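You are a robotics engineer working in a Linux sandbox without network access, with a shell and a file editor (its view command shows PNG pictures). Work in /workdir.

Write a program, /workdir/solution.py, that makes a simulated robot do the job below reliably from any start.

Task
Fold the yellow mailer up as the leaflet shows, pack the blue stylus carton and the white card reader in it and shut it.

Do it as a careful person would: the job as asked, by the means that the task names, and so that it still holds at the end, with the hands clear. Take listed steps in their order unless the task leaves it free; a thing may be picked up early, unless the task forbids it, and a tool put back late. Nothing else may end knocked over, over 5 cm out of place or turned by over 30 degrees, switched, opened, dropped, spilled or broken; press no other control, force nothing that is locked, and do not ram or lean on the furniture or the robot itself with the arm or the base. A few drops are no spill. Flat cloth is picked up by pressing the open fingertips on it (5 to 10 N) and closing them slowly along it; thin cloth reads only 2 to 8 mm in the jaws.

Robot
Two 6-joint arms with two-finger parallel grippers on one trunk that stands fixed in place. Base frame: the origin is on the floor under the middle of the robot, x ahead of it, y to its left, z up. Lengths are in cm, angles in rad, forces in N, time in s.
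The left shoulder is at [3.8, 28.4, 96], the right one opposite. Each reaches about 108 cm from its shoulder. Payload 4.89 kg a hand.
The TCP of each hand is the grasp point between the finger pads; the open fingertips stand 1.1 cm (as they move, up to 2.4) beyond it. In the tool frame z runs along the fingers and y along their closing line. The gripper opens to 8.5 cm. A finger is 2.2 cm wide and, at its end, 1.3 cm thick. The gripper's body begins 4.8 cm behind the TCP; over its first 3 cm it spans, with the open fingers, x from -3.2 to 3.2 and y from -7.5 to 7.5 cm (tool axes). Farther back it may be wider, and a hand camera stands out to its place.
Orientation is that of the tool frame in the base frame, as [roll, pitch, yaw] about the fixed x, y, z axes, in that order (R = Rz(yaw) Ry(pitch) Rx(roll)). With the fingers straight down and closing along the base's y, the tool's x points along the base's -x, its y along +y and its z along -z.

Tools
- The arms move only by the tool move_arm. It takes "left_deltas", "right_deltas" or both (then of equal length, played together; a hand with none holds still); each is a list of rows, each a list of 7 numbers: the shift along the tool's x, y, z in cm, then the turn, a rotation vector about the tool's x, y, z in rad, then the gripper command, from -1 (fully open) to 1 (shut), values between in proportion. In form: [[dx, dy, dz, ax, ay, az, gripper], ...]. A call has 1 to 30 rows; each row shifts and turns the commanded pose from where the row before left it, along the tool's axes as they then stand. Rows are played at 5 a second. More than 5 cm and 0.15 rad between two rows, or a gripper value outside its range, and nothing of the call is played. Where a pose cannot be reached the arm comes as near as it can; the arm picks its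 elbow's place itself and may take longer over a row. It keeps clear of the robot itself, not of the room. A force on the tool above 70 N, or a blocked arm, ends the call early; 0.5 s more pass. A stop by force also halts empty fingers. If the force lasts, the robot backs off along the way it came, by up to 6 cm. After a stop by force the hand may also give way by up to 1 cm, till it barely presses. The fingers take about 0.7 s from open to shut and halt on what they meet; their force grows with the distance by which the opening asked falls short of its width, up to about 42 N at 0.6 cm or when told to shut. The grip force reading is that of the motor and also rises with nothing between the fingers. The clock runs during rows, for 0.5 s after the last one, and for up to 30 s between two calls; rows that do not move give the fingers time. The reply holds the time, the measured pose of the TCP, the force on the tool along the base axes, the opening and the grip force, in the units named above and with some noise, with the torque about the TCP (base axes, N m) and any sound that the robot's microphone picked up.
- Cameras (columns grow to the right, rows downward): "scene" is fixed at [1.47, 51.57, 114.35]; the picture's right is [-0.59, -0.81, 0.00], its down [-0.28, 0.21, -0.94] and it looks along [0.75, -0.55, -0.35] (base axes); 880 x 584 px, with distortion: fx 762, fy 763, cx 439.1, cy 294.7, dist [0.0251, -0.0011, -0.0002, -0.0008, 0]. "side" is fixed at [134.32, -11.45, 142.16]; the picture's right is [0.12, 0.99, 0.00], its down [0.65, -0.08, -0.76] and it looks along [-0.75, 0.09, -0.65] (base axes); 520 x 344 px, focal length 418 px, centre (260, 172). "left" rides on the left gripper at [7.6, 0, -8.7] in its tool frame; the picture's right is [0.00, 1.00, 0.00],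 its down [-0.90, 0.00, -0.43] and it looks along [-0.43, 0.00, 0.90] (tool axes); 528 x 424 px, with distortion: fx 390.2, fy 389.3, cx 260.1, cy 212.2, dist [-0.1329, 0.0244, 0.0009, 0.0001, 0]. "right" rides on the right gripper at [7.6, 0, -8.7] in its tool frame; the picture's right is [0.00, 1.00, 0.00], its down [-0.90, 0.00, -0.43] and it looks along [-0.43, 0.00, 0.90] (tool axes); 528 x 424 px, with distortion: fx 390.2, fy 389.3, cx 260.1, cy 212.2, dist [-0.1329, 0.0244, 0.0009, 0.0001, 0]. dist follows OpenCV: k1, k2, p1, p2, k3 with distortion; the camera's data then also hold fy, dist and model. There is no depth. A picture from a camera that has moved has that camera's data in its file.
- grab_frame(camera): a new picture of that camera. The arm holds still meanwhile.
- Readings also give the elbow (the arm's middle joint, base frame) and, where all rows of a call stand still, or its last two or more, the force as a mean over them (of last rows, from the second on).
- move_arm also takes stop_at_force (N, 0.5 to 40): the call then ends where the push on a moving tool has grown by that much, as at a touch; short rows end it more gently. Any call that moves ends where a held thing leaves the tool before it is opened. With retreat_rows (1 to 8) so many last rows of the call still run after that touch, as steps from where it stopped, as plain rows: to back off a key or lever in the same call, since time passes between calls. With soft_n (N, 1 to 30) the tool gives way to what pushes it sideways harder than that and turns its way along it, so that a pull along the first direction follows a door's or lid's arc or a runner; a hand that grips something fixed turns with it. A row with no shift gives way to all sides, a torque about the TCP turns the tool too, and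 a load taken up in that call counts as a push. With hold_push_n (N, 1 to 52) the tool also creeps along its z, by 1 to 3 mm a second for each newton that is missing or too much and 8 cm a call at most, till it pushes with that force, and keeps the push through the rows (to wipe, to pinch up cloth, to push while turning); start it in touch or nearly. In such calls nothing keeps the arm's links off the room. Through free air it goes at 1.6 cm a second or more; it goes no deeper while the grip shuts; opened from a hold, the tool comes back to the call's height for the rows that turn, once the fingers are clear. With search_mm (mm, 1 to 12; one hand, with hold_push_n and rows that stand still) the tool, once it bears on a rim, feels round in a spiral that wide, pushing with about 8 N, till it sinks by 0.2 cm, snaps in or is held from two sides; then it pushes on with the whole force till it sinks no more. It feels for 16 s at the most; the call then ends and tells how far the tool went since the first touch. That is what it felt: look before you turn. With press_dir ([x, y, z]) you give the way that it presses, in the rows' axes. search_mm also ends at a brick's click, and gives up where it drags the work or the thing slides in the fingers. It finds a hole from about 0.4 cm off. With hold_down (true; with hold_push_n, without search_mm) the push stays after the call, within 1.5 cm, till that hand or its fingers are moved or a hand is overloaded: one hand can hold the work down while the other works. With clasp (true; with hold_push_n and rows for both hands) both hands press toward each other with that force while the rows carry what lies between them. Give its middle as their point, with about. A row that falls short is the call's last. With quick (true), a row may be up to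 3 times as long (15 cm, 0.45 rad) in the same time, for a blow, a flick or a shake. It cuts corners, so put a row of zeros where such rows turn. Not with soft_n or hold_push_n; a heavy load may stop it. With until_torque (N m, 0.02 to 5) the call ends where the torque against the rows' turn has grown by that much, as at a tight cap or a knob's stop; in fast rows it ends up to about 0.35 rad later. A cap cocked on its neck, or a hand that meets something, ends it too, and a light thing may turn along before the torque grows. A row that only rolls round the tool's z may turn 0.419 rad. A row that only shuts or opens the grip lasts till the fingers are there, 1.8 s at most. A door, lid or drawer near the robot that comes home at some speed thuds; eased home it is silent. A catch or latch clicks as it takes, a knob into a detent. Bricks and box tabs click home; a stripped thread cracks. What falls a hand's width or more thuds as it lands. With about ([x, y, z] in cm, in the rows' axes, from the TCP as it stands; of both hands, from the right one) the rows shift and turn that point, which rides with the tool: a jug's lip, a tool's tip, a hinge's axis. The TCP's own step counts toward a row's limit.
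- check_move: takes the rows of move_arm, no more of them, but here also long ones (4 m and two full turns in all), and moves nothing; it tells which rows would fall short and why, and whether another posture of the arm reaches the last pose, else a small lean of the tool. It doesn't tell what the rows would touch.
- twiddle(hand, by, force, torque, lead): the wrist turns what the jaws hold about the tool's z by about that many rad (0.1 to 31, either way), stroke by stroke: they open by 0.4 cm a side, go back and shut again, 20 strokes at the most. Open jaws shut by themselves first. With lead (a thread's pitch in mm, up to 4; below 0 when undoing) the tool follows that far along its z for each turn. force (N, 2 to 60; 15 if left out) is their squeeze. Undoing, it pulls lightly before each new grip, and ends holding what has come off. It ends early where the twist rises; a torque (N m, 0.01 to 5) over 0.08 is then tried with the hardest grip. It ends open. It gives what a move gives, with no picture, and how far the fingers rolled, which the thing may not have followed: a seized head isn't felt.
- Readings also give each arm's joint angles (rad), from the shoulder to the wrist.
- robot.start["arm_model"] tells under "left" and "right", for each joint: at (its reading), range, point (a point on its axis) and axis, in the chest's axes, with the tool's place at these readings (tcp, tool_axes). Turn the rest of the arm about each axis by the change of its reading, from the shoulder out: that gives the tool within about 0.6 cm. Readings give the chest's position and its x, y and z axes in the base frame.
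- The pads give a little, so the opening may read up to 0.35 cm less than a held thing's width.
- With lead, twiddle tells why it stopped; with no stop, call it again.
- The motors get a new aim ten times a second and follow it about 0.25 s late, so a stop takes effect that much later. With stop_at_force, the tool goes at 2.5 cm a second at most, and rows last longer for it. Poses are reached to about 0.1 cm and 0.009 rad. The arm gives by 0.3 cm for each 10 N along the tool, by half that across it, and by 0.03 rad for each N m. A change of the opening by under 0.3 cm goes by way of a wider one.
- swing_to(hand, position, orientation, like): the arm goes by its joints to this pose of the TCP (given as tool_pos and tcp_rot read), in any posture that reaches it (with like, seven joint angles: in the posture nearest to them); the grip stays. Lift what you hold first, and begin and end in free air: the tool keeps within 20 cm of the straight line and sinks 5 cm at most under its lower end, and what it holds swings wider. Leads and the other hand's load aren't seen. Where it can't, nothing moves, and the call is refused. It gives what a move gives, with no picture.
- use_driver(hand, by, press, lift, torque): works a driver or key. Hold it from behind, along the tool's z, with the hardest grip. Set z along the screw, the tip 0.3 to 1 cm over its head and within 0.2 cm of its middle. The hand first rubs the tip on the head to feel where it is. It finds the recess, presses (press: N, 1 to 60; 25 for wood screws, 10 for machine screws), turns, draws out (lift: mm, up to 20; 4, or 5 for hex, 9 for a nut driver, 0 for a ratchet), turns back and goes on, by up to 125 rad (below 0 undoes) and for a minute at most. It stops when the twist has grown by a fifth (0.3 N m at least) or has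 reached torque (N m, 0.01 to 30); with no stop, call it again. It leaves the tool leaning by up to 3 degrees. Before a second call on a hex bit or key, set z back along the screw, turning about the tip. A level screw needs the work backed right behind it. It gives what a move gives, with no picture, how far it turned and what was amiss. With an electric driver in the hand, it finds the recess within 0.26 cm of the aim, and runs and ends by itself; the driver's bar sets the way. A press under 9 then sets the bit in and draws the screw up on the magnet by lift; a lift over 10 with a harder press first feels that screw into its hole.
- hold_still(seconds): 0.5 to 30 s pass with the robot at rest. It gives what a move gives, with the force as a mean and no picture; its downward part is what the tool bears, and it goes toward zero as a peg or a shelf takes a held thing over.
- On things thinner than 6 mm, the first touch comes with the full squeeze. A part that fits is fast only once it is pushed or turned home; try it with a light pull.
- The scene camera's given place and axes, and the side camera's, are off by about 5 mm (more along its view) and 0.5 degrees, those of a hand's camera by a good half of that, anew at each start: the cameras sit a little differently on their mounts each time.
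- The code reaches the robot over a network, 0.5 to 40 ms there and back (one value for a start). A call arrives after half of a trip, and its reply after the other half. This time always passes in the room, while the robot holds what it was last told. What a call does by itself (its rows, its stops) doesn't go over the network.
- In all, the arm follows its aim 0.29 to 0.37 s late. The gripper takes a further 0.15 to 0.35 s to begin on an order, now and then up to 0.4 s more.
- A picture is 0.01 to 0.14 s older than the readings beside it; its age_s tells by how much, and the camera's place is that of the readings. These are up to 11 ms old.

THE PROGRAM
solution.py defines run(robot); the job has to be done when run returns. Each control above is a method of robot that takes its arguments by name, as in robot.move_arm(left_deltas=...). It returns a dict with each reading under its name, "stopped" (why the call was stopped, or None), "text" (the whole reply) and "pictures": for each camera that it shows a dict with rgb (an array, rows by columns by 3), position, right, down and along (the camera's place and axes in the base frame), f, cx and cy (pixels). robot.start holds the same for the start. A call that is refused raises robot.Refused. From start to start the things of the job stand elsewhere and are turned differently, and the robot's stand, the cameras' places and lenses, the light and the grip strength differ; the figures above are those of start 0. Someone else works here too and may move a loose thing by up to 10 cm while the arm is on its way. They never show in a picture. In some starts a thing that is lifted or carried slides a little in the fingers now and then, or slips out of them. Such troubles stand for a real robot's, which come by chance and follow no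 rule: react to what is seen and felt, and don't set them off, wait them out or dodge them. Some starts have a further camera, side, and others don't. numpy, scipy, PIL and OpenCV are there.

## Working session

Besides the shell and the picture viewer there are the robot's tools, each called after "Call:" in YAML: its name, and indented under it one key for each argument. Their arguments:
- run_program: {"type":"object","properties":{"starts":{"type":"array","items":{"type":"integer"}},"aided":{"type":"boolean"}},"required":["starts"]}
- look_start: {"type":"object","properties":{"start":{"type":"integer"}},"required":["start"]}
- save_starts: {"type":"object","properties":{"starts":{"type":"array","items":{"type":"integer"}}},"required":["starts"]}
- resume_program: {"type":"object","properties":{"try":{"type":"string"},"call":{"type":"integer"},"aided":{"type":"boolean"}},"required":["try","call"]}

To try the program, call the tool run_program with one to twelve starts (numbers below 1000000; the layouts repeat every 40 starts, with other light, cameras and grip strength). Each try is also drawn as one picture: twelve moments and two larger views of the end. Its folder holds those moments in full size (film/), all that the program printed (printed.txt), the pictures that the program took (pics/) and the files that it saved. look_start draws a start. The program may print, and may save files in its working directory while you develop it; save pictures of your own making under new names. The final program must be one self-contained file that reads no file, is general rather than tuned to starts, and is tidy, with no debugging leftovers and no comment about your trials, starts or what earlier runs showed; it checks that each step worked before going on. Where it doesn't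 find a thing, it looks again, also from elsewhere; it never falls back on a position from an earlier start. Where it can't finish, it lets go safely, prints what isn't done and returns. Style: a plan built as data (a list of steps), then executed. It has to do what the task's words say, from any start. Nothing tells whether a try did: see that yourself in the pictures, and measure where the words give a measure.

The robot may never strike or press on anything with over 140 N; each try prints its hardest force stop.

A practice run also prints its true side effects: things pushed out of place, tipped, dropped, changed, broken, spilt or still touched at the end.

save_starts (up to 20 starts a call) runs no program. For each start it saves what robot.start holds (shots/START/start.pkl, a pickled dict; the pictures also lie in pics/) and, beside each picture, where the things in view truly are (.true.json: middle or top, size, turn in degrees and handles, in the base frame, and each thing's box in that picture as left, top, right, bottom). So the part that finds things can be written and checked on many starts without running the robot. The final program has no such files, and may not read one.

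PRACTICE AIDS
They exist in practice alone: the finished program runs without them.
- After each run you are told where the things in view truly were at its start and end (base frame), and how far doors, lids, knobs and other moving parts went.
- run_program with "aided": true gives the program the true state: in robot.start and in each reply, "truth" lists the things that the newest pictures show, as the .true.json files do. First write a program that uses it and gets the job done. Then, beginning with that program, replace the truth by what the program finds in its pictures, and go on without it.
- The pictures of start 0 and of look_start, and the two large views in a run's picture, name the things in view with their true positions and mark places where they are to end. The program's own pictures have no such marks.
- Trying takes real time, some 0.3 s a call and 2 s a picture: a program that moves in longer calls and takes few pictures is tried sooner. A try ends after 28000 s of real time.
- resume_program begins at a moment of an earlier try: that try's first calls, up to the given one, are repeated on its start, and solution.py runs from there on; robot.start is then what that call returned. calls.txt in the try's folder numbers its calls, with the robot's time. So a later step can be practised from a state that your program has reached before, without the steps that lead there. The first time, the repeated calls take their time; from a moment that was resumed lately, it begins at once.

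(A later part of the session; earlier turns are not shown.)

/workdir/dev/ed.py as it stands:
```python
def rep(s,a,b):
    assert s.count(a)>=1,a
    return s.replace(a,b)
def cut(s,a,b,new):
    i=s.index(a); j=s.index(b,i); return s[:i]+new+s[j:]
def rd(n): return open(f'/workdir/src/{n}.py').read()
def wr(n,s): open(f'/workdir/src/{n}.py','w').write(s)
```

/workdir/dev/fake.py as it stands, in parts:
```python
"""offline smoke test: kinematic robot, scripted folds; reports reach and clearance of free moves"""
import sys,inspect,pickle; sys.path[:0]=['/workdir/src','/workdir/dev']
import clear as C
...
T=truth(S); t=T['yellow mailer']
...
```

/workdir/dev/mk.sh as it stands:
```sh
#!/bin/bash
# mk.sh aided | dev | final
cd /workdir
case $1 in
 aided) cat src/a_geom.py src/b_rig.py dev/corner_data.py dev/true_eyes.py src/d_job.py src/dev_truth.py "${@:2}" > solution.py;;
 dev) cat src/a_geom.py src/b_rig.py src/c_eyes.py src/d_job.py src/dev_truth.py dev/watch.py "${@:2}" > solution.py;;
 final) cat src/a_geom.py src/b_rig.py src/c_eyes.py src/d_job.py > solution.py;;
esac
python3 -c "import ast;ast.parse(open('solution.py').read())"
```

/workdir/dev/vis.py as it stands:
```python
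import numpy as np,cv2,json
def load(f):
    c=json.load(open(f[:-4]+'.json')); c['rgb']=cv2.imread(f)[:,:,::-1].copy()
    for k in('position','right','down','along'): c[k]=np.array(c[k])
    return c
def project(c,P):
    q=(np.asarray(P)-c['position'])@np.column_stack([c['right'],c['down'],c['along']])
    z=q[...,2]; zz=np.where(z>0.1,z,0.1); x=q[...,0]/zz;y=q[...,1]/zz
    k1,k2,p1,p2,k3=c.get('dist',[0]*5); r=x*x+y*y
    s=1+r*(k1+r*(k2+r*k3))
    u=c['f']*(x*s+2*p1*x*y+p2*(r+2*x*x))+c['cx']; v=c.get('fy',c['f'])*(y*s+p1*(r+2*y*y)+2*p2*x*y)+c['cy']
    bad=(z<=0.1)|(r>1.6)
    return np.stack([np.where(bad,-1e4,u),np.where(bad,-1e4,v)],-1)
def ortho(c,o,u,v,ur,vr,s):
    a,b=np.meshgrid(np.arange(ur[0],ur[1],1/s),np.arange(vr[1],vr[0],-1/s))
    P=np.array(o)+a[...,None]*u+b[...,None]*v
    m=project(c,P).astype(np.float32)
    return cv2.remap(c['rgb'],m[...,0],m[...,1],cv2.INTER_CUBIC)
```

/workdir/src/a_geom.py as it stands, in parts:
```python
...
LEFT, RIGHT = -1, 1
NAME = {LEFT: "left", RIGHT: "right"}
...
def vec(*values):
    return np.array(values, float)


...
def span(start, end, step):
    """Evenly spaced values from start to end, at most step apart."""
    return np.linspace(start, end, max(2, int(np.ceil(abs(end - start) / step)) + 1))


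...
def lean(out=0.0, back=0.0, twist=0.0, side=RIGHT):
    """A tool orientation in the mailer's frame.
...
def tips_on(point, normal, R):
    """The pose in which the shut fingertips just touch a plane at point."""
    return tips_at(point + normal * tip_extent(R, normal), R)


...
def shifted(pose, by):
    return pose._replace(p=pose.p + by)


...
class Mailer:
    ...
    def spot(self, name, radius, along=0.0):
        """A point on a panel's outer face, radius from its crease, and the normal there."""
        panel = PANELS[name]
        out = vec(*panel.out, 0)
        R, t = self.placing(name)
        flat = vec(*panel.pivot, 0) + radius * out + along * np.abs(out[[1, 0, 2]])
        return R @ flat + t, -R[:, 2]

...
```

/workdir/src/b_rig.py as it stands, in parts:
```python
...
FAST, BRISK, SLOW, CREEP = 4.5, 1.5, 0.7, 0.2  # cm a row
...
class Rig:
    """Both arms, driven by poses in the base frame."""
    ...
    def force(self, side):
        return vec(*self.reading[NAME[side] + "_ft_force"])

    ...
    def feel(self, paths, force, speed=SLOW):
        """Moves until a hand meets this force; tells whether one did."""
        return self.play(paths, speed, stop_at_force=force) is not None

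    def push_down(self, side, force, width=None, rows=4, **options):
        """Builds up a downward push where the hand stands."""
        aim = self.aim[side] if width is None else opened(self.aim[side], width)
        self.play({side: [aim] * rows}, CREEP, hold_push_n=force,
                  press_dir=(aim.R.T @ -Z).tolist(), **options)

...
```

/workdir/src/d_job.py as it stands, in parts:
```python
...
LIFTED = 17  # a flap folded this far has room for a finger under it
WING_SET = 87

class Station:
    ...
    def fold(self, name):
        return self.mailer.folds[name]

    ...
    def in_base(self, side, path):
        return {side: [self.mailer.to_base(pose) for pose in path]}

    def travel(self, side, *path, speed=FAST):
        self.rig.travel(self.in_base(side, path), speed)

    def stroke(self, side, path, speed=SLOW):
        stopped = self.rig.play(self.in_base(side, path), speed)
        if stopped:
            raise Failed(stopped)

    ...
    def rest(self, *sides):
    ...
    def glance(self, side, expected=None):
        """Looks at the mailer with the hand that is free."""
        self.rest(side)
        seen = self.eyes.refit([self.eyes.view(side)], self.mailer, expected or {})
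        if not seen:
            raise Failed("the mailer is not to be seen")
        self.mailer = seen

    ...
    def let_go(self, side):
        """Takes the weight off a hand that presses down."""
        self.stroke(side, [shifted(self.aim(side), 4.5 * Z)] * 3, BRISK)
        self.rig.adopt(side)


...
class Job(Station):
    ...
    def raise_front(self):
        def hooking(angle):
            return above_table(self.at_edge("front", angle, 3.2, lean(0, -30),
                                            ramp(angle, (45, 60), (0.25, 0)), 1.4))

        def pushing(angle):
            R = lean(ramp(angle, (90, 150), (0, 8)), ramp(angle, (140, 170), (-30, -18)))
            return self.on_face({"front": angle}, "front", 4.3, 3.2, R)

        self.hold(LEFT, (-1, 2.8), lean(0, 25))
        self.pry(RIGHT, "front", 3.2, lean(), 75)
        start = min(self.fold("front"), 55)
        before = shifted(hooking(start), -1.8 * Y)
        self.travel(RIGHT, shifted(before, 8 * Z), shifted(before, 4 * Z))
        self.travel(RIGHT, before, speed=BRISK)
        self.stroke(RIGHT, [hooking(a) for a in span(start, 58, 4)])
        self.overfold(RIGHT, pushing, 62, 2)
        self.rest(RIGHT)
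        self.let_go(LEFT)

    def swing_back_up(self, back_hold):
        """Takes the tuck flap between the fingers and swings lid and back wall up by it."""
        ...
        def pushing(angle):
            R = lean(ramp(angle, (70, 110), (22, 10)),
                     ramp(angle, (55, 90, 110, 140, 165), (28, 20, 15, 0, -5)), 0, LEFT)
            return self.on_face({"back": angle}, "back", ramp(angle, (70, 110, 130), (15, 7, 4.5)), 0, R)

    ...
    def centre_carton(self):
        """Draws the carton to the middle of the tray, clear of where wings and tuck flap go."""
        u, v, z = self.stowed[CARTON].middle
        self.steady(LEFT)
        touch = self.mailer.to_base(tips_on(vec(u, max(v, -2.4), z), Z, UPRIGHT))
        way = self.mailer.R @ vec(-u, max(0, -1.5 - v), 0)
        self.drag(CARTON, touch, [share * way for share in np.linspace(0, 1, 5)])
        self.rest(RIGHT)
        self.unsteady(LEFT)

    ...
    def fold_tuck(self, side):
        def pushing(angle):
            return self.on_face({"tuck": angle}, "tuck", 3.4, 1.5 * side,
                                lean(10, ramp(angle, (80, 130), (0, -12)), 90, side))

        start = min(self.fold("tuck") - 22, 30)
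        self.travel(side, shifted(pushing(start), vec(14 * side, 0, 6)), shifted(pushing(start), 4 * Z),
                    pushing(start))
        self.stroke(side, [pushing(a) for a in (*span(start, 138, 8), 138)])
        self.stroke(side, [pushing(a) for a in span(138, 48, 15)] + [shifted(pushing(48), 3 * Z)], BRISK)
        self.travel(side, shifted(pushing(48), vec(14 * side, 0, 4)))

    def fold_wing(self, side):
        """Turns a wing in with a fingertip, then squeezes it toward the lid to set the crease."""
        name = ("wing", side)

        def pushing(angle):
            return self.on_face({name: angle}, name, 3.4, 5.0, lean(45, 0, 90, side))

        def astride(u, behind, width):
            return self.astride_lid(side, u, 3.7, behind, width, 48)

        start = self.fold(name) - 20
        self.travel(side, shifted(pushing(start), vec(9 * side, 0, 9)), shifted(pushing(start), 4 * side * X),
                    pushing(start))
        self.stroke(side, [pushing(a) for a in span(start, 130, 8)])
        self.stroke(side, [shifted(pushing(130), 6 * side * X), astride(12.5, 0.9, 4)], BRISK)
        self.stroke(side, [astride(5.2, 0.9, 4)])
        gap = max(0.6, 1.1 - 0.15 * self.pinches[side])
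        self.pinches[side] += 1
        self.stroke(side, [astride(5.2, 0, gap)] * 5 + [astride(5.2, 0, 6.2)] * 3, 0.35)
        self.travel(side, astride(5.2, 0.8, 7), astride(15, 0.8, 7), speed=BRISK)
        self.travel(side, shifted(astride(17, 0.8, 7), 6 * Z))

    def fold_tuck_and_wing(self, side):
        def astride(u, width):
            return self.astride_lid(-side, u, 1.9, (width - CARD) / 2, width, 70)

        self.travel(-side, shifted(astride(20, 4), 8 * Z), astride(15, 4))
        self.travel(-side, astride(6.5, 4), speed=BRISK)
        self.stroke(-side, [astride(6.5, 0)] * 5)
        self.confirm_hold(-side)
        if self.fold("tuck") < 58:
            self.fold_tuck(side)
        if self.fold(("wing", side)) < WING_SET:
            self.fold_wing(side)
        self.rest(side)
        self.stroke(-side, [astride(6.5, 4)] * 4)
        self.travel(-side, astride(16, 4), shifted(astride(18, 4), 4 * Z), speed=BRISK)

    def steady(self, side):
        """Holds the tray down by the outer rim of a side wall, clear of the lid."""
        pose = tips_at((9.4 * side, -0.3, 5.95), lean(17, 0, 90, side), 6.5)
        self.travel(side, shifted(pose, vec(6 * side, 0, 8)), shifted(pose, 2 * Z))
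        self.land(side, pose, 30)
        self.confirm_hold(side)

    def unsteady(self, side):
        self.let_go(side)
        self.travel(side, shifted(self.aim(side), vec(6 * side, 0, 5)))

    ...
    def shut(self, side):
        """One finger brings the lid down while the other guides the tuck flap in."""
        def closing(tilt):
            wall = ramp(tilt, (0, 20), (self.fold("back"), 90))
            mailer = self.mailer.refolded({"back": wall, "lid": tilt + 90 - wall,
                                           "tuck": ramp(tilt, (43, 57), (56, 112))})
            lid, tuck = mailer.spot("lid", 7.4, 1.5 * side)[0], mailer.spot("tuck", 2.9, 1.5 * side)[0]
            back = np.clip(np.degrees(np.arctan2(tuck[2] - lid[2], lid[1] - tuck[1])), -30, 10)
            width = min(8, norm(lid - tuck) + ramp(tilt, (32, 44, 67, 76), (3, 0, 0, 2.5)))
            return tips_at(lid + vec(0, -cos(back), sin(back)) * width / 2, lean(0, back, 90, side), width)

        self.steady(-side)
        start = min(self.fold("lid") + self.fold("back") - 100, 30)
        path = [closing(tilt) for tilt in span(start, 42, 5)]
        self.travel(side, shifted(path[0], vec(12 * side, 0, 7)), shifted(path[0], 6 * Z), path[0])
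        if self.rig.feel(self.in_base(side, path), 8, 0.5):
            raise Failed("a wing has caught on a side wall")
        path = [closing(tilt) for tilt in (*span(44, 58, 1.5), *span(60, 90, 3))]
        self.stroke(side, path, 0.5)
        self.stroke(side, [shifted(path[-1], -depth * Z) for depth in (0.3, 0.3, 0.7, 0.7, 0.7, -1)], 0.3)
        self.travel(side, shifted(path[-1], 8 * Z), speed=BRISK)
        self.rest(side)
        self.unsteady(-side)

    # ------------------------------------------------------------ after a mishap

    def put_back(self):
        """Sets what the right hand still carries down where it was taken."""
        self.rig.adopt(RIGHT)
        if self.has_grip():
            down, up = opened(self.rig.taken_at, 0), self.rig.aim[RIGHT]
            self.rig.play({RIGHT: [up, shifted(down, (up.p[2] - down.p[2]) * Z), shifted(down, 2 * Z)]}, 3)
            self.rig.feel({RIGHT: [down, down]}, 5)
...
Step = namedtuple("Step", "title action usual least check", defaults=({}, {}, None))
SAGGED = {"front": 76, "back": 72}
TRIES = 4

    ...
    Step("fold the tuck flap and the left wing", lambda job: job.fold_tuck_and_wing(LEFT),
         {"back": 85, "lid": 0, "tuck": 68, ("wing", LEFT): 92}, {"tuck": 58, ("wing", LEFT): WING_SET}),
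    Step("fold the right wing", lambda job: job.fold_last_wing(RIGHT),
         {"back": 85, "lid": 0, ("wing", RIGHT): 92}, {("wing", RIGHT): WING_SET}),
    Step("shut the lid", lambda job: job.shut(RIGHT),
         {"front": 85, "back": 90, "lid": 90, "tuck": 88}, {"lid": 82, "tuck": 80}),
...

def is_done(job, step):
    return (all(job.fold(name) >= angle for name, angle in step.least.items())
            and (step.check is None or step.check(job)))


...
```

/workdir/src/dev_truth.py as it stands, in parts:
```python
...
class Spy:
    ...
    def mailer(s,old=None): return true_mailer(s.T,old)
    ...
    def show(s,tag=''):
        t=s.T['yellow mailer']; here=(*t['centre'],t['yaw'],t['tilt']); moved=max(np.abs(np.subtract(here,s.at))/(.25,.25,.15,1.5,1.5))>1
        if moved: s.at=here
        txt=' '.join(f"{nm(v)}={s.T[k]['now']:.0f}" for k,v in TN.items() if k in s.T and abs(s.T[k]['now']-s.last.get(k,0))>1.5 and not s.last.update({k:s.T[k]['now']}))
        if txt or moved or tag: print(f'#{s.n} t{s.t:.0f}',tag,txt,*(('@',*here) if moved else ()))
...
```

View /tmp/end43.png

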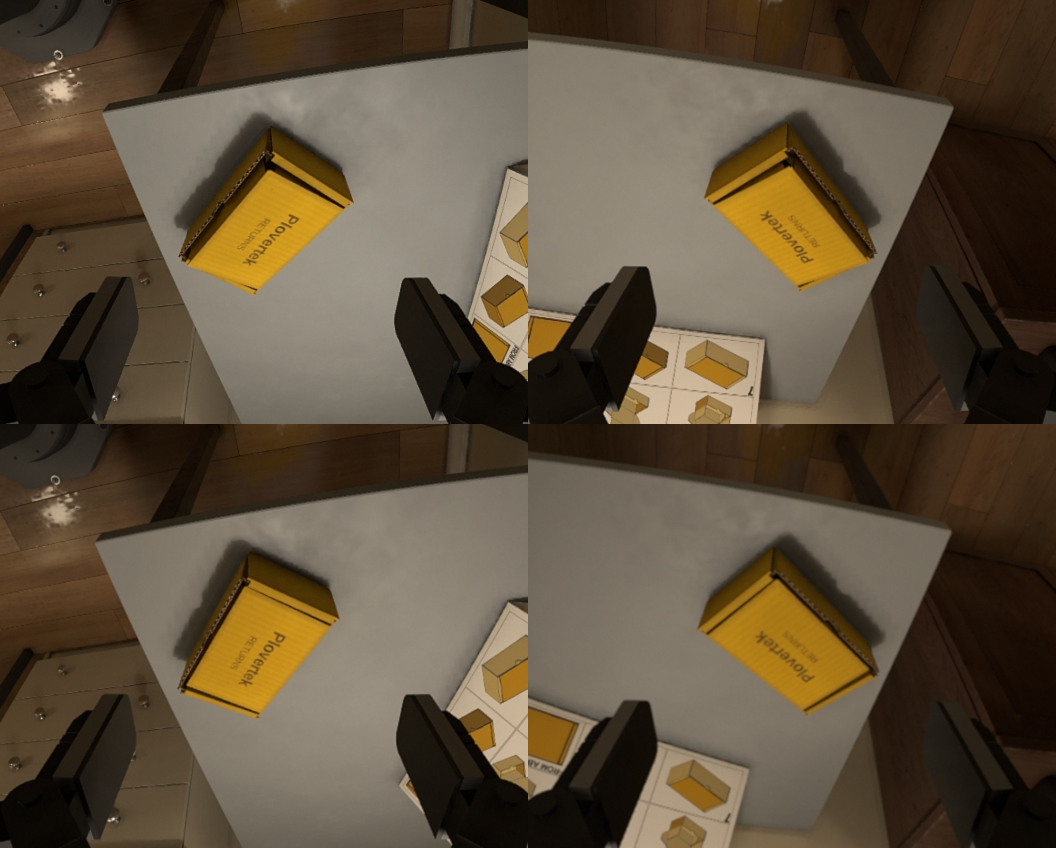

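```bash
cd /workdir/dev && cat > /tmp/e1.py <<'E'
import sys; sys.path.insert(0,'/workdir/dev')
from ed import *
s=rd('d_job')
s=rep(s,"(*span(start, 138, 8), 138)])\n        self.stroke(side, [pushing(a) for a in span(138, 48, 15)] + [shifted(pushing(48), 3 * Z)], BRISK)\n        self.travel(side, shifted(pushing(48), vec(14 * side, 0, 4)))",
"(*span(start, end, 8), end)])\n        self.stroke(side, [pushing(a) for a in span(end, 40, 15)] + [shifted(pushing(40), 3 * Z)], BRISK)\n        self.travel(side, shifted(pushing(40), vec(14 * side, 0, 4)))")
s=rep(s,'        start = min(self.fold("tuck") - 22, 30)\n','        start, end = min(self.fold("tuck") - 22, 30), 122\n')
s=rep(s,'if self.fold("tuck") < 58:','if self.fold("tuck") < TUCK_SET:')
s=rep(s,'"tuck": 68, ("wing", LEFT): 92}, {"tuck": 58,','"tuck": 62, ("wing", LEFT): 92}, {"tuck": TUCK_SET,')
s=rep(s,'WING_SET = 87','WING_SET, TUCK_SET = 87, 50')
s=rep(s,'gap = max(0.6, 1.1 - 0.15','gap = max(0.5, 0.95 - 0.15')
s=cut(s,"        self.stroke(side, [shifted(path[-1], -depth * Z)","    # ------------------------------------------------------------ after a mishap",'''        self.rig.push_down(side, 15, rows=20)
        self.let_go(side)
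        self.rest(side)
        self.unsteady(-side)

    def press_lid(self, side):
        """Presses a lid home whose flaps are already in."""
        pose = tips_on(self.mailer.spot("lid", 8.3)[0], Z, lean(0, -10))
        self.travel(side, shifted(pose, 6 * Z), shifted(pose, 1.5 * Z))
        self.rig.feel(self.in_base(side, [shifted(pose, -4 * Z)]), 12)
        self.rig.push_down(side, 20, rows=30)
        self.let_go(side)

''')
s=cut(s,'    Step("shut the lid"',']\n\n\ndef is_done','''    Step("tuck the lid in", lambda job: job.shut(RIGHT), SHUT, {"lid": 65, "tuck": 80}),
    Step("press it home", lambda job: job.press_lid(RIGHT), SHUT, {"lid": 85}),
''')
s=rep(s,'TRIES = 4','SHUT = {"front": 85, "back": 90, "lid": 90, "tuck": 88}\nTRIES = 4')
s=rep(s,'''        self.steady(LEFT)
        touch = self''','''        touch = self''')
s=rep(s,'''        self.rest(RIGHT)
        self.unsteady(LEFT)

    def nudge''','''        self.glance(RIGHT)

    def nudge''')
wr('d_job',s)
E
python3 /tmp/e1.py
cat > /workdir/dev/trace.py <<'E'


# ---- DEV: trace chosen actions call by call; wait at the end
def _trace(names):
    on=[]; plain=Rig.play
    def play(s,paths,speed,**o):
        r=plain(s,paths,speed,**o)
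        if on and speed<4 and 'yellow mailer' in s.robot.T:
            job=on[-1]; k=list(paths)[0]
            s.robot.show(f"  {NAME[k][0]} F{np.round(job.mailer.R.T@s.force(k))}"+(' STOP' if r else ''))
        return r
    Rig.play=play
    def wrap_(n):
        f=getattr(Job,n)
        def g(job,*a):
            on.append(job)
            try: return f(job,*a)
            finally: on.pop()
        setattr(Job,n,g)
    for n in names: wrap_(n)
_run2=_run
def _run(robot):
    _run2(robot)
    if 'yellow mailer' in robot.T:
        for _ in range(2): robot.hold_still(seconds=30)
        robot.show('after 60 s')
E
cat > /workdir/dev/x1.py <<'E'
_trace(['shut','press_lid','centre_carton'])
_off=carton_offset
def carton_offset(*a):
    o=_off(*a); return o and o+.8
E
cd /workdir/dev && OMP_NUM_THREADS=1 python3 fake.py 7 34.8 12 v 2>&1 | tail -22; cd /workdir && dev/mk.sh dev dev/trace.py dev/x1.py
```

```text
   slid [54.4  11.99 74.  ] -86.1
lay the blank square t=35 calls=13 pics=11
take its measure t=69 calls=25 pics=21
      pry/stroke 274 hands (np.float64(1.4363540153377554), 'box', 'cam')
raise the front wall t=122 calls=46 pics=25
      swing_back_up 326 -1 hits lid pad- -0.2
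raise the back wall t=226 calls=83 pics=30
turn the right ears in t=271 calls=100 pics=33
turn the left ears in t=317 calls=117 pics=36
roll the left wall over its ears t=397 calls=145 pics=41
roll the right wall over its ears t=460 calls=168 pics=45
      release 622 1 hits lid outer- -0.5
      release 622 1 hits tuck outer- -0.5
pack the stylus carton t=528 calls=196 pics=55
pack the card reader t=555 calls=208 pics=60
      fold_wing 719 -1 hits wingL link+ -0.5
fold the tuck flap and the left wing t=602 calls=226 pics=63
      fold_wing 719 1 hits wingR link- -0.5
fold the right wing t=634 calls=241 pics=66
tuck the lid in t=668 calls=255 pics=69
The mailer is folded, packed and shut.
GAPS raise_back 351 left leaflet 3.5; turn_ear 376 left leaflet 3.3; turn_ear 377 left leaflet 3.5; roll 430 left sideb 3.2; roll 431 left sideb 3.0; roll 432 left sideb 3.5; drag 552 right stretch 2.9; drag 553 right stretch 2.9; drag 556 right stretch 2.9
```

Call:
run_program:
  starts: [43,44]
  aided: true

```text
start 43: the program ran to its end; ended at 843 s after 298 calls; force stops 0; side effects: none; picture: runs/040_start43/film.png
truly, at the start (base frame, cm): yellow mailer middle [67.2, 19.0, 74.1], turned -148.0 degrees; blue stylus carton middle [94.3, 2.3, 74.8], turned -19.0 degrees; yellow mailer inside top [67.4, 18.6, 74.3], turned -148.0 degrees; white card reader middle [89.8, -6.5, 74.8], turned 111.0 degrees; yellow mailer front wall middle [62.9, 25.8, 74.1], turned to 0.0 degrees (shut 90.0, open 0.0); yellow mailer right lid wing middle [67.2, 0.2, 74.1], turned to 0.0 degrees (shut 90.0, open 0.0); yellow mailer left front ear middle [72.1, 31.3, 74.1], turned to -0.0 degrees (shut 90.0, open 0.0); yellow mailer right back ear middle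 [62.2, 6.6, 74.1], turned to 0.0 degrees (shut 90.0, open 0.0); yellow mailer right front ear middle [53.9, 20.1, 74.1], turned to -0.0 degrees (shut 90.0, open 0.0); yellow mailer right inner wall middle [51.7, 9.4, 74.1], turned to -0.0 degrees (shut 90.0, open 0.0); yellow mailer right wall top middle [54.4, 11.1, 74.1], turned to -0.0 degrees (shut 90.0, open 0.0); yellow mailer left outer wall middle [77.2, 25.1, 74.1], turned to -0.0 degrees (shut 90.0, open 0.0); yellow mailer right outer wall middle [57.2, 12.8, 74.1], turned to -0.0 degrees (shut 90.0, open 0.0); yellow mailer tuck flap middle [79.5, -1.0, 74.1], turned to -0.0 degrees (shut 90.0, open 0.0); yellow mailer left wall top middle [79.9, 26.8, 74.1], turned to -0.0 degrees (shut 90.0, open 0.0); yellow mailer lid middle [75.5, 5.4, 74.1], turned to -0.0 degrees (shut 90.0, open 0.0)
truly, at the end (base frame, cm): yellow mailer middle [59.5, 15.2, 74.1], turned -90.0 degrees; blue stylus carton middle [94.3, 2.3, 74.8], turned -19.0 degrees; yellow mailer inside top [59.9, 15.2, 74.3], turned -90.0 degrees; white card reader middle [89.8, -6.5, 74.8], turned 111.0 degrees; yellow mailer left lid wing middle [65.2, 24.4, 85.0], turned to 48.5 degrees (shut 90.0, open 0.0); yellow mailer tuck flap middle [67.1, 15.3, 92.2], turned to 16.2 degrees (shut 90.0, open 0.0); yellow mailer right lid wing middle [66.8, 5.5, 84.7], turned to 0.1 degrees (shut 90.0, open 0.0); yellow mailer left inner wall middle [59.5, 28.4, 77.9], turned to 92.7 degrees (shut 90.0, open 0.0); yellow mailer right front ear middle [56.0, 6.3, 77.3], turned to 78.2 degrees (shut 90.0, open 0.0); yellow mailer left front ear middle [56.0, 24.1, 77.3], turned to 79.7 degrees (shut 90.0, open 0.0); yellow mailer lid middle [66.8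, 15.3, 84.7], turned to 6.7 degrees (shut 90.0, open 0.0); yellow mailer left wall top middle [59.4, 30.0, 75.6], turned to 26.8 degrees (shut 90.0, open 0.0); yellow mailer right back ear middle [63.2, 6.3, 77.4], turned to 78.4 degrees (shut 90.0, open 0.0); yellow mailer left back ear middle [63.2, 24.0, 77.4], turned to 82.2 degrees (shut 90.0, open 0.0); yellow mailer left outer wall middle [59.5, 26.9, 74.8], turned to 12.4 degrees (shut 90.0, open 0.0); yellow mailer front wall middle [53.8, 15.2, 77.0], turned to 79.7 degrees (shut 90.0, open 0.0)
truly, parts that move: yellow mailer front wall turns from 90 (shut) to 0 (open) degrees: 0 at the start, 0 to 158.3 on the way, 79.7 at the end; yellow mailer right lid wing turns from 90 (shut) to 0 (open) degrees: 0 at the start, 0 to 0.2 on the way, 0.1 at the end; yellow mailer left front ear turns from 90 (shut) to 0 (open) degrees: -0 at the start, -68.9 to 153.4 on the way, 79.7 at the end; yellow mailer right back ear turns from 90 (shut) to 0 (open) degrees: 0 at the start, -24.2 to 151.2 on the way, 78.4 at the end; yellow mailer right front ear turns from 90 (shut) to 0 (open) degrees: -0 at the start, -68.9 to 151.2 on the way, 78.2 at the end; yellow mailer right inner wall turns from 90 (shut) to 0 (open) degrees: -0 at the start, -0 to 0.1 on the way, 0.1 at the end; yellow mailer right wall top turns from 90 (shut) to 0 (open) degrees: -0 at the start, -0 to 4.1 on the way, 0 at the end; yellow mailer left outer wall turns from 90 (shut) to 0 (open) degrees: -0 at the start, -0 to 90.4 on the way, 12.4 at the end
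    stylus [94.3  2.3 75.7] -19.0
    card r [89.8 -6.5 75.6] 111.0
#8 t11   @ 67.2 19.0 74.1 -148.0 0
corner [39.14 15.53]
#15 t28   @ 62.0 21.5 74.2 -149.0 0
#22 t48   @ 59.3 17.1 74.2 -94.0 0
#29 t65   @ 58.7 16.4 74.2 -90.0 0
#65 t140  front=30 @ 59.2 16.4 74.1 -90.0 0
#79 t173  front=87 feL=-33 feR=-33
#91 t206  tuck=32 @ 58.9 16.4 74.1 -89.0 0
#107 t247  back=60 tuck=16
#124 t298  back=85 beL=-11 beR=-11
#145 t354  front=79 back=74 feR=78 beR=79
#165 t402  front=75 back=83 feL=80 beL=48 wingL=18 @ 57.9 14.9 74.1 -85.0 0
   eye#165 2 a0.87 d(-0.01,0.05,-0.02,0.0) wingL0/18
#180 t435  back=73 beL=82
#192 t467  front=88 back=86 @ 58.3 14.9 74.1 -86.0 0
#198 t483  innerL=30
#220 t541  front=83 back=66 outerL=52 topL=27 innerL=71 wingL=56 @ 59.0 15.0 74.2 -88.0 0
   eye#220 2 a0.72 d(0.02,0.02,-0.02,-0.5) back79/66 beL71/82 topL38/27 wingL0/56
   eye#225 1 a0.55 d(-0.15,0.48,-0.02,2.7)
#232 t585  front=87 back=86 feL=82 outerL=50 wingL=9 @ 59.4 15.1 74.1 -90.0 0
   eye#232 1 a0.71 d(-0.05,0.05,-0.02,0.3) wingL0/9
#253 t654  front=85 back=64 lid=6 feL=80 beL=77 outerL=14 innerL=88 wingL=27
   eye#253 2 a0.65 d(0.04,0.17,-0.02,-0.1) lid-1/6 outerL32/14 topL66/27 wingL0/27
   eye#258 1 a0.58 d(-2.03,0.14,-0.02,0.4)
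roll the left wall over its ears: the mailer has moved
   eye#263 2 a0.84 d(0.01,0.09,-0.02,0.0) outerL-3/14 topL88/27
#275 t712  front=88 back=86 lid=7
   eye#275 1 a0.80 d(-0.08,0.10,-0.02,-0.6) back91/86
#296 t772  front=80 back=75 beL=82 innerL=93 wingL=48
   eye#296 2 a0.68 d(-0.07,-0.01,-0.02,0.1) back87/75 topL49/27 wingL0/48
Stopped: still not right after 4 tries. Not done: roll the left wall over its ears; roll the right wall over its ears; pack the stylus carton; pack the card reader; fold the tuck flap and the left wing; fold the right wing; tuck the lid in; press it home.
#298 t843 after 60 s

start 44: the program ran to its end; ended at 697 s after 274 calls; force stops 0; side effects: none; picture: runs/040_start44/film.png
truly, at the start (base frame, cm): yellow mailer middle [77.4, 1.7, 74.1], turned -63.0 degrees; blue stylus carton middle [101.6, -16.5, 74.8], turned -175.0 degrees; yellow mailer inside top [77.7, 1.9, 74.3], turned -63.0 degrees; white card reader middle [91.7, -24.2, 74.8], turned 4.0 degrees; yellow mailer left inner wall middle [69.1, 17.8, 74.1], turned to -0.0 degrees (shut 90.0, open 0.0); yellow mailer left wall top middle [70.5, 15.0, 74.1], turned to -0.0 degrees (shut 90.0, open 0.0); yellow mailer left outer wall middle [72.0, 12.1, 74.1], turned to -0.0 degrees (shut 90.0, open 0.0); yellow mailer left back ear middle [79.5, 14.8, 74.1], turned to 0.0 degrees (shut 90.0, open 0.0); yellow mailer left front ear middle [65.4, 7.6, 74.1], turned to -0.0 degrees (shut 90.0, open 0.0); yellow mailer left lid wing middle [87.1, 17.7, 74.1], turned to 0.0 degrees (shut 90.0, open 0.0); yellow mailer back wall middle [84.6, 5.4, 74.1], turned to -0.0 degrees (shut 90.0, open 0.0); yellow mailer front wall middle [70.3, -2.0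, 74.1], turned to 0.0 degrees (shut 90.0, open 0.0); yellow mailer lid middle [91.6, 9.0, 74.1], turned to -0.0 degrees (shut 90.0, open 0.0); leaflet middle [102.3, 31.0, 87.3], turned -41.0 degrees; magnifying glass middle [66.5, -56.6, 82.9], turned -131.0 degrees; yellow mailer right front ear middle [75.3, -11.5, 74.1], turned to -0.0 degrees (shut 90.0, open 0.0)
truly, at the end (base frame, cm): yellow mailer middle [60.3, 16.2, 74.1], turned -88.0 degrees; blue stylus carton middle [109.6, -13.4, 74.8], turned -176.0 degrees; yellow mailer inside top [60.7, 16.2, 74.3], turned -88.0 degrees; white card reader middle [91.7, -24.2, 74.8], turned 4.0 degrees; yellow mailer tuck flap middle [66.3, 16.4, 92.4], turned to 16.1 degrees (shut 90.0, open 0.0); yellow mailer left lid wing middle [66.1, 26.2, 84.9], turned to 0.1 degrees (shut 90.0, open 0.0); yellow mailer right lid wing middle [66.7, 6.6, 84.9], turned to 0.1 degrees (shut 90.0, open 0.0); yellow mailer left wall top middle [60.0, 24.7, 80.0], turned to 81.6 degrees (shut 90.0, open 0.0); yellow mailer right wall top middle [60.6, 7.7, 79.9], turned to 91.4 degrees (shut 90.0, open 0.0); yellow mailer left front ear middle [56.8, 24.6, 77.1], turned to 89.4 degrees (shut 90.0, open 0.0); yellow mailer right front ear middle [57.4, 7.6, 77.1], turned to 89.4 degrees (shut 90.0, open 0.0); yellow mailer lid middle [66.4, 16.4, 84.9], turned to 1.1 degrees (shut 90.0, open 0.0); yellow mailer left outer wall middle [60.0, 25.0, 77.1], turned to 89.5 degrees (shut 90.0, open 0.0); yellow mailer left inner wall middle [60.0, 24.3, 77.2], turned to 97.6 degrees (shut 90.0, open 0.0); yellow mailer right outer wall middle [60.6, 7.3, 77.1], turned to 89.5 degrees (shut 90.0, open 0.0); yellow mailer right inner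 wall middle [60.5, 8.0, 77.1], turned to 87.9 degrees (shut 90.0, open 0.0)
truly, parts that move: yellow mailer left inner wall turns from 90 (shut) to 0 (open) degrees: -0 at the start, -0 to 136.8 on the way, 97.6 at the end; yellow mailer left wall top turns from 90 (shut) to 0 (open) degrees: -0 at the start, -0.2 to 84.2 on the way, 81.6 at the end; yellow mailer left outer wall turns from 90 (shut) to 0 (open) degrees: -0 at the start, -0 to 90.5 on the way, 89.5 at the end; yellow mailer left back ear turns from 90 (shut) to 0 (open) degrees: 0 at the start, -21.7 to 156.5 on the way, 89.4 at the end; yellow mailer left front ear turns from 90 (shut) to 0 (open) degrees: -0 at the start, -66.7 to 157.7 on the way, 89.4 at the end; yellow mailer left lid wing turns from 90 (shut) to 0 (open) degrees: 0 at the start, 0 to 0.1 on the way, 0.1 at the end; yellow mailer back wall turns from 90 (shut) to 0 (open) degrees: -0 at the start, -0 to 147.1 on the way, 84.3 at the end; yellow mailer front wall turns from 90 (shut) to 0 (open) degrees: 0 at the start, 0 to 157.7 on the way, 84.6 at the end
    stylus [101.6 -16.5  75.7] -175.0
    card r [ 91.7 -24.2  75.6] 4.0
#8 t11   @ 77.4 1.7 74.1 -63.0 0
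corner [39.33 15.44]
#15 t30   @ 62.0 13.1 74.2 -60.0 0
#22 t44   @ 59.7 15.7 74.2 -86.0 0
#29 t58   @ 59.3 16.1 74.2 -89.0 0
#64 t121  front=30 @ 59.9 16.0 74.1 -89.0 0
#78 t154  front=86 feL=-31 feR=-31
#89 t183  tuck=32 @ 59.6 16.1 74.1 -89.0 0
#105 t223  front=85 back=59 tuck=16
#122 t272  back=84 beL=-9 beR=-9
#142 t326  front=78 back=74 feR=79 beR=78
#162 t378  front=74 back=68 feL=82 beL=82
#174 t410  front=87 back=85 @ 60.0 16.2 74.1 -88.0 0
#180 t426  innerL=29
   ! 189 heard: click
#197 t471  front=84 back=83 feL=89 beL=89 outerL=90 topL=83 innerL=96
#202 t485  innerL=98
#208 t500  innerR=30
   ! 217 heard: click
#236 t567  topL=82 feR=89 beR=89 outerR=90 topR=91 innerR=88 @ 60.3 16.2 74.1 -88.0 0
pack the stylus carton: the stylus carton has moved
    stylus [109.6 -13.4  75.7] -176.0
   ! 249 right hand OOR: row 5 (row 5: joint 3 at its end (1 is at the shoulder); short by 0.6 cm and 0.0 rad)
   ! 250 right hand OOR: row 1 (row 1: joint 3 at its end (1 is at the shoulder); short by 0.5 cm and 0.0 rad)
   ! 251 right hand OOR: row 4 (row 4: joint 3 at its end (1 is at the shoulder); short by 0.7 cm and 0.0 rad)
pack the stylus carton: the stylus carton has moved
   ! 258 right hand OOR: row 5 (row 5: joint 3 at its end (1 is at the shoulder); short by 0.7 cm and 0.0 rad)
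   ! 259 right hand OOR: row 1 (row 1: joint 3 at its end (1 is at the shoulder); short by 0.5 cm and 0.0 rad)
   ! 260 right hand OOR: row 3 (row 3: joint 3 at its end (1 is at the shoulder); short by 0.5 cm and 0.0 rad)
pack the stylus carton: the stylus carton has moved
   ! 267 right hand OOR: row 5 (row 5: joint 3 at its end (1 is at the shoulder); short by 0.7 cm and 0.0 rad)
   ! 268 right hand OOR: row 1 (row 1: joint 3 at its end (1 is at the shoulder); short by 0.7 cm and 0.0 rad)
pack the stylus carton: a hand cannot get to its goal
Stopped: still not right after 4 tries. Not done: pack the stylus carton; pack the card reader; fold the tuck flap and the left wing; fold the right wing; tuck the lid in; press it home.
#274 t697 after 60 s
```

```bash
cd /workdir && cat dev/mont.py dev/data.py | head -60; sed -n 144,222p runs/040_start43/calls.txt | awk '{printf "%s:%s:%s ",$1,$2,substr($4,1,4)}'; ls runs/040_start43/pics | grep png | tr '\n' ' '
```

```text
import sys,cv2,numpy as np
def mont(files,out,cols,w,labels=None):
    ims=[]
    for i,f in enumerate(files):
        im=cv2.imread(f) if isinstance(f,str) else f
        h=int(im.shape[0]*w/im.shape[1])
        im=cv2.resize(im,(w,h),interpolation=cv2.INTER_AREA)
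        cv2.putText(im,labels[i] if labels else str(i),(4,16),0,0.55,(0,255,0),2)
        ims.append(im)
    H=max(i.shape[0] for i in ims)
    ims=[np.pad(i,((0,H-i.shape[0]),(0,0),(0,0))) for i in ims]
    while len(ims)%cols: ims.append(ims[0]*0)
    cv2.imwrite(out,np.vstack([np.hstack(ims[i:i+cols]) for i in range(0,len(ims),cols)]))
if __name__=='__main__':
    fs=sys.argv[4:]
    mont(fs,sys.argv[1],int(sys.argv[2]),int(sys.argv[3]),[f.split('/')[-1][:-4] for f in fs])
import sys,pickle,glob,os,json; sys.path[:0]=['/workdir/src','/workdir/dev']
from a_geom import *
from vis import load
from mont import mont
np.set_printoptions(precision=2,suppress=True,linewidth=190)
TN={'front wall':'front','back wall':'back','lid':'lid','tuck flap':'tuck'}
for _s in NAME:
    for _a,_b in(('front ear',)*2,('back ear',)*2,('outer wall','outer'),('wall top','top'),('inner wall','inner'),('lid wing','wing')): TN[NAME[_s]+' '+_a]=(_b,_s)
def nm(n): return n if isinstance(n,str) else ''.join(w[0] if ' ' in n[0] else w for w in n[0].split())+'LR'[n[1]>0]
def true_mailer(T,old=None):
    t=T['yellow mailer']
    return Mailer([*t['centre'][:2],74.0],t['yaw'],(old.folds if old else {})|{v:T[k]['now'] for k,v in TN.items() if k in T})
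def log(run):
    L=pickle.load(open(f'/workdir/runs/{run}/log.pkl','rb'))
    fs=sorted(f for f in glob.glob(f'/workdir/runs/{run}/pics/*.png') if f.endswith(('left.png','right.png')) and '/000_' not in f)
    vs=sorted({v['n']:v for e in L for v in e['views']}.items())
    by={n:f for (n,v),f in zip(vs,fs)}
    for e in L:
        for v in e['views']:
            v['file']=by[v['n']]; assert v['file'].endswith(NAME[v['side']]+'.png')
    return L
def pic(run,v): return v['file']
def hands(v): return {s:Pose(np.array(h[:3]),np.array(h[3:12]).reshape(3,3),h[12]) for s,h in zip(NAME,v['hands'])}
144:353.8:grab 145:353.8:grab 146:359.8:move 147:362.1:move 148:363.4:move 149:364.9:move 150:364.9:grab 151:369.1:move 152:376.0:move 153:377.4:move 154:380.1:move 155:381.8:move 156:383.1:move 157:386.8:move 158:388.3:move 159:393.6:move 160:395.3:move 161:397.6:move 162:399.3:move 163:402.4:move 164:402.4:grab 165:402.5:grab 166:407.9:move 167:410.1:move 168:411.4:move 169:412.9:move 170:412.9:grab 171:415.7:move 172:422.4:move 173:423.3:move 174:426.4:move 175:428.1:move 176:430.6:move 177:432.3:move 178:435.4:move 179:435.4:grab 180:435.5:grab 181:440.6:move 182:442.8:move 183:444.1:move 184:445.6:move 185:445.6:grab 186:449.0:move 187:452.3:move 188:456.6:move 189:461.5:move 190:463.6:move 191:466.7:move 192:466.7:grab 193:469.9:move 194:471.8:move 195:474.1:move 196:480.4:move 197:482.7:move 198:482.7:grab 199:485.8:move 200:487.5:move 201:494.2:move 202:497.9:move 203:504.6:move 204:508.0:move 205:512.8:move 206:515.1:move 207:517.4:move 208:519.7:move 209:522.0:move 210:524.3:move 211:526.6:move 212:528.9:move 213:531.0:move 214:532.4:move 215:535.3:move 216:536.5:move 217:538.0:move 218:540.9:move 219:541.0:grab 220:541.0:grab 221:557.6:move 222:560.1:move 000_left.png 000_right.png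 000_scene.png 000_side.png 002_left.png 003_right.png 006_right.png 009_left.png 010_right.png 018_left.png 019_right.png 028_left.png 029_right.png 037_left.png 038_right.png 039_left.png 041_right.png 042_left.png 044_left.png 047_left.png 049_left.png 055_right.png 057_right.png 060_right.png 062_right.png 068_left.png 069_right.png 075_right.png 084_right.png 101_left.png 102_right.png 108_left.png 117_left.png 136_left.png 155_left.png 156_right.png 162_right.png 179_left.png 180_right.png 186_left.png 201_left.png 202_right.png 208_left.png 218_left.png 219_right.png 224_left.png 232_left.png 239_left.png 262_left.png 263_right.png 268_left.png 276_left.png 298_left.png 299_right.png 305_left.png 309_left.png 310_right.png 315_left.png 323_left.png 344_left.png 345_right.png 
```

```bash
cd /workdir && cat dev/clear.py; cat src/kin.py dev/kin.py 2>/dev/null | head -60
```

```text
import sys,pickle; sys.path.insert(0,'/workdir/src')
from a_geom import *
import numpy as np
np.set_printoptions(precision=2,suppress=True,linewidth=150)
def boxes(w):
    t=tip_reach(w); B={}
    def add(n,x,y,z,R=None,c=None): B[n]=(np.array([np.mean(x),np.mean(y),np.mean(z)]) if c is None else c,np.abs([x[1]-x[0],y[1]-y[0],z[1]-z[0]])/2,np.eye(3) if R is None else R)
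    for s,n in((1,'+'),(-1,'-')):
        add('pad'+n,(-1.1,1.1),(s*w/2,s*(w/2+.75)),(t-3.75,t))
        add('pad_b'+n,(-1.1,1.1),(s*(w/2+.7),s*(w/2+1.3)),(t-3.9,t-.7))
        add('knuckle'+n,(-1.35,1.35),(s*w/2,s*(w/2+3.0)),(t-5.5,t-4.1))
        a=np.array([0,s*(w/2+.9),t-4.4]); b=np.array([0,s*1.3,-8.1]); d=unit(a-b)
        add('link'+n,(-1.95,1.95),(-.65,.65),(0,norm(a-b)+1.2),np.column_stack([X,np.cross(d,X),d]),(a+b)/2)
        add('outer'+n,(-1.7,1.7),(s*5.9,s*7.4),(-9.2,-3.5))
    add('palm0',(-1.5,1.5),(-2.6,2.6),(-6.5,-4.8)); add('palm',(-2,2),(-6,6),(-9.3,-6.5))
    for k in range(2):
        add(f'body{k}',(-3.3,3.3),(-3.3,3.3),(-20,-8.8),turn(Z,45*k))
        add(f'wrist{k}',(-4.2,4.2),(-4.2,4.2),(-30,-18.5),turn(Z,45*k))
    add('cam',(-1.4,1.4),(-1.4,1.4),(-1.4,1.4),turn(Y,-25),np.array([7.9,0,-9.6])); add('stick',(3,7),(-.7,.7),(-12,-10))
    add('box',(-5.6,-3),(-1.6,1.6),(-11.7,-7.6))
    return B
_g=np.linspace(-1,1,7); _S=np.array([(a,b,c) for a in _g for b in _g for c in _g if max(abs(a),abs(b),abs(c))==1])
def wb(pose): return {n:(pose.p+pose.R@c,h,pose.R@R) for n,(c,h,R) in boxes(pose.width).items()}
def pts(b): return b[0]+(_S*b[1])@b[2].T
def sdf(b,P):
    q=np.abs((P-b[0])@b[2])-b[1]; return np.linalg.norm(np.maximum(q,0),axis=1)+np.minimum(q.max(1),0)
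_PP={}
for n,p in PANELS.items():
    o=np.array(p.outline,np.float32); g=np.array([(a,b) for a in np.arange(o[:,0].min(),o[:,0].max()+.01,.4) for b in np.arange(o[:,1].min(),o[:,1].max()+.01,.4) if cv2.pointPolygonTest(o,(float(a),float(b)),False)>=0])
    e=np.vstack([np.linspace(a,b,int(norm(a-b)/.25)+2) for a,b in zip(o,np.roll(o,-1,0))]); g=np.vstack([g,e]); _PP[n]=np.c_[g,np.full(len(g),CARD/2)]
def cloud(m):
    C={}
    for n in PANELS: R,t=m.placing(n); C[n]=_PP[n]@R.T+t
    return C
def vs_mailer(pose,m,C=None):
    C=C or cloud(m); out=[]; names=list(C); P=np.vstack([C[n] for n in names]); idx=np.cumsum([0]+[len(C[n]) for n in names])[:-1]
    for k,b in wb(pose).items():
        d=np.minimum.reduceat(sdf(b,P),idx)-CARD/2
        out+=[(x,k,n) for x,n in zip(d,names)]
        out.append((b[0][2]-np.abs(b[2][2])@b[1],k,'table'))
    return sorted(out,key=lambda x:x[0])
def vs_hand(a,b):
    A,B=wb(a),wb(b); kb=list(B); P=np.vstack([pts(B[k]) for k in kb]); best=(99,)
    for k,x in A.items():
        d=sdf(x,P); i=d.argmin()
        if d[i]<best[0]: best=(d[i],k,kb[i//len(_S)])
    return best
def nm(n): return n if isinstance(n,str) else n[0]+'LR'[n[1]>0]
def report(tag,pose,m,other=None,skip=(),n=3):
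    v=[x for x in vs_mailer(pose,m) if not(x[1].startswith('pad') and (x[2] in skip))]; seen=set(); o=[]
    for d,k,p in v:
        if p not in seen: seen.add(p); o.append(f'{k}/{nm(p)} {d:.1f}')
    s=' ; '.join(o[:n])
    if other is not None: d,a,b=vs_hand(pose,other); s+=f' || {a}/{b} {d:.1f}'
    print(tag,s)
exec(open('/workdir/dev/kin.py').read().replace('Rot.','Rotation.'))
_am=pickle.load(open('/workdir/shots/0/start.pkl','rb'))['arm_model']; KIN={s:Kin(_am[NAME[s]]) for s in NAME}
def reach(side,pose,origin=(60,12,74)):
    P=Mailer(origin,-90).to_base(pose); k=KIN[side]; q=k.at.copy(); p0,R0=k.fk(q)[:2]; w=rotvec(P.R@R0.T)
    for f in(.25,.5,.75,1): q,ok=k.ik(p0+(P.p-p0)*f,Rotation.from_rotvec(w*f).as_matrix()@R0,q)
    return ok and bool(np.all((q>k.rng[:,0])&(q<k.rng[:,1]))),q
def draw(m,poses,out,views=((25,-110),(25,-20),(89,-90)),S=14,size=(520,520),ctr=(0,3,8)):
    F=[]
    for n,p in PANELS.items():
        R,t=m.placing(n); F.append((np.c_[np.array(p.outline),np.full(len(p.outline),CARD/2)]@R.T+t,(40,190,240)))
    for i,pose in enumerate(poses):
        for c,h,R in wb(pose).values():
            for ax in range(3):
                for s in(-1,1):
                    q=np.zeros((4,3)); q[:,ax]=s; q[:,(ax+1)%3]=(-1,1,1,-1); q[:,(ax+2)%3]=(-1,-1,1,1); F.append((c+(q*h)@R.T,((200,130,110),(120,120,210))[i%2]))
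    ims=[]
    for el,az in views:
        d=vec(cos(el)*cos(az),cos(el)*sin(az),sin(el)); r=unit(np.cross(Z,d)); up=np.cross(d,r)
        im=np.full((*size,3),255,np.uint8); zb=np.full(size,-1e9); yy,xx=np.mgrid[:size[0],:size[1]]
        for P,col in F:
            P=P-ctr; q=np.c_[size[1]/2+S*P@r,size[0]/2-S*P@up]; nrm=sum(np.cross(a,b) for a,b in zip(P,np.roll(P,-1,0))); nrm=unit(nrm)
            if abs(nrm@d)<1e-2: continue
            k=np.zeros(size,np.uint8); cv2.fillPoly(k,[q.round().astype(np.int32)],1); cv2.polylines(k,[q.round().astype(np.int32)],True,2)
            i=np.nonzero(k); z=np.clip((nrm@P[0]-(i[1]-size[1]/2)/S*(nrm@r)+(i[0]-size[0]/2)/S*(nrm@up))/(nrm@d),(P@d).min(),(P@d).max()); ok=z>zb[i]
            i=(i[0][ok],i[1][ok]); zb[i]=z[ok]; im[i]=np.array(col)*(0.55+0.45*abs(nrm@unit(vec(.3,-.5,.8))))*np.where(k[i]==2,.4,1)[:,None]
        ims.append(im)
    im=np.hstack(ims)
    if out: cv2.imwrite(out,im)
    return im

def arm_points(k,q):
    p,R,P,A=k.fk(q); W=P[4]+A[4]*(A[4]@(P[5]-P[4])); n=unit(P[4]-P[3]); a=unit(W-P[4]); z=R[:,2]
    segs=[(P[2],P[3],4.6),(P[3]-4.5*n,P[3]+4*n,4.6),(P[3],P[4],4.2),(P[4]-5.5*a,W,4.3),(W-5.5*z,p-9*z,4.3),(p-9*z+R[:,1]*5.5,p-9*z-R[:,1]*5.5,2.2),(p-9*z,p-9.6*z+R[:,0]*8,2.2)]
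    return np.vstack([np.c_[np.linspace(a,b,9),np.full(9,r)] for a,b,r in segs])
def room_gaps(Q,corner):
    P=Q[:,:3]-(*corner,0); r=Q[:,3]; s=.7071; out={}
    def box(*d): d=np.array(d); return float((np.linalg.norm(np.maximum(d,0),axis=0)+np.minimum(d.max(0),0)-r).min())
    a,b=(P[:,0]+P[:,1])*s,(P[:,1]-P[:,0])*s
    out['tray']=box(38.2*s-a,37*s-b,P[:,2]-89); out['sideb']=box(35*s-a,28*s-b,P[:,2]-82.5)
    out['chest']=box(b+88*s,a+10*s,P[:,2]-83); out['books']=box(b+108*s,a+20*s,P[:,2]-106)
    k=slice(0,45); PP,rr=P,r; 
    d=np.array([-a,b,P[:,2]-74])[:,k]; out['table']=float((np.linalg.norm(np.maximum(d,0),axis=0)+np.minimum(d.max(0),0)-r[k]).min())
    g=[]
    for c,yaw in(((58.5,13.5),-54),((57,16),-37),((58,21),-45)):
        L=(P-(*c,74))@turn(Z,yaw); g.append(box(np.abs(L[:,0])-21,L[:,2]-26.5,(L[:,2]*19.3-(L[:,1]+9.65)*26.5)/32.8))
    out['leaflet']=min(g)
    return out
def axrot(a,t):
    x,y,z=a; c=np.cos(t); s=np.sin(t); k=1-c
    return np.array([[c+x*x*k,x*y*k-z*s,x*z*k+y*s],[y*x*k+z*s,c+y*y*k,y*z*k-x*s],[z*x*k-y*s,z*y*k+x*s,c+z*z*k]])
class Kin:
    def __init__(s,model,chest=(0,0,96)):
        J=[0,1,3,4,5,6]; s.J=J
        s.at=np.array(model['at'])[J]; s.rng=np.array(model['range'])[J]
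        s.pt=np.array(model['point'])[J]+chest; s.ax=np.array([unit(model['axis'][j]) for j in J])
        s.tcp=np.array(model['tcp'])+chest; s.R=Rot.from_matrix(np.array(model['tool_axes']).T).as_matrix()
    def fk(s,q):
        R=np.eye(3); t=np.zeros(3); P=[];A=[]
        for i in range(6):
            P.append(R@s.pt[i]+t); A.append(R@s.ax[i])
            r=axrot(s.ax[i],q[i]-s.at[i]); t=t+R@(s.pt[i]-r@s.pt[i]); R=R@r
        return R@s.tcp+t,R@s.R,np.array(P),np.array(A)
    def ik(s,p,R,q):
        q=np.array(q,float)
        for it in range(40):
            p0,R0,P,A=s.fk(q)
            e=np.r_[(p-p0)/30,Rot.from_matrix(R@R0.T).as_rotvec()]
            if np.linalg.norm(e)<1e-4: return q,True
            Jm=np.vstack([np.cross(A,p0-P).T/30,A.T])
            dq=Jm.T@np.linalg.solve(Jm@Jm.T+1e-4*np.eye(6),e)
            q+=dq*min(1,0.4/np.abs(dq).max())
        return q,False
```

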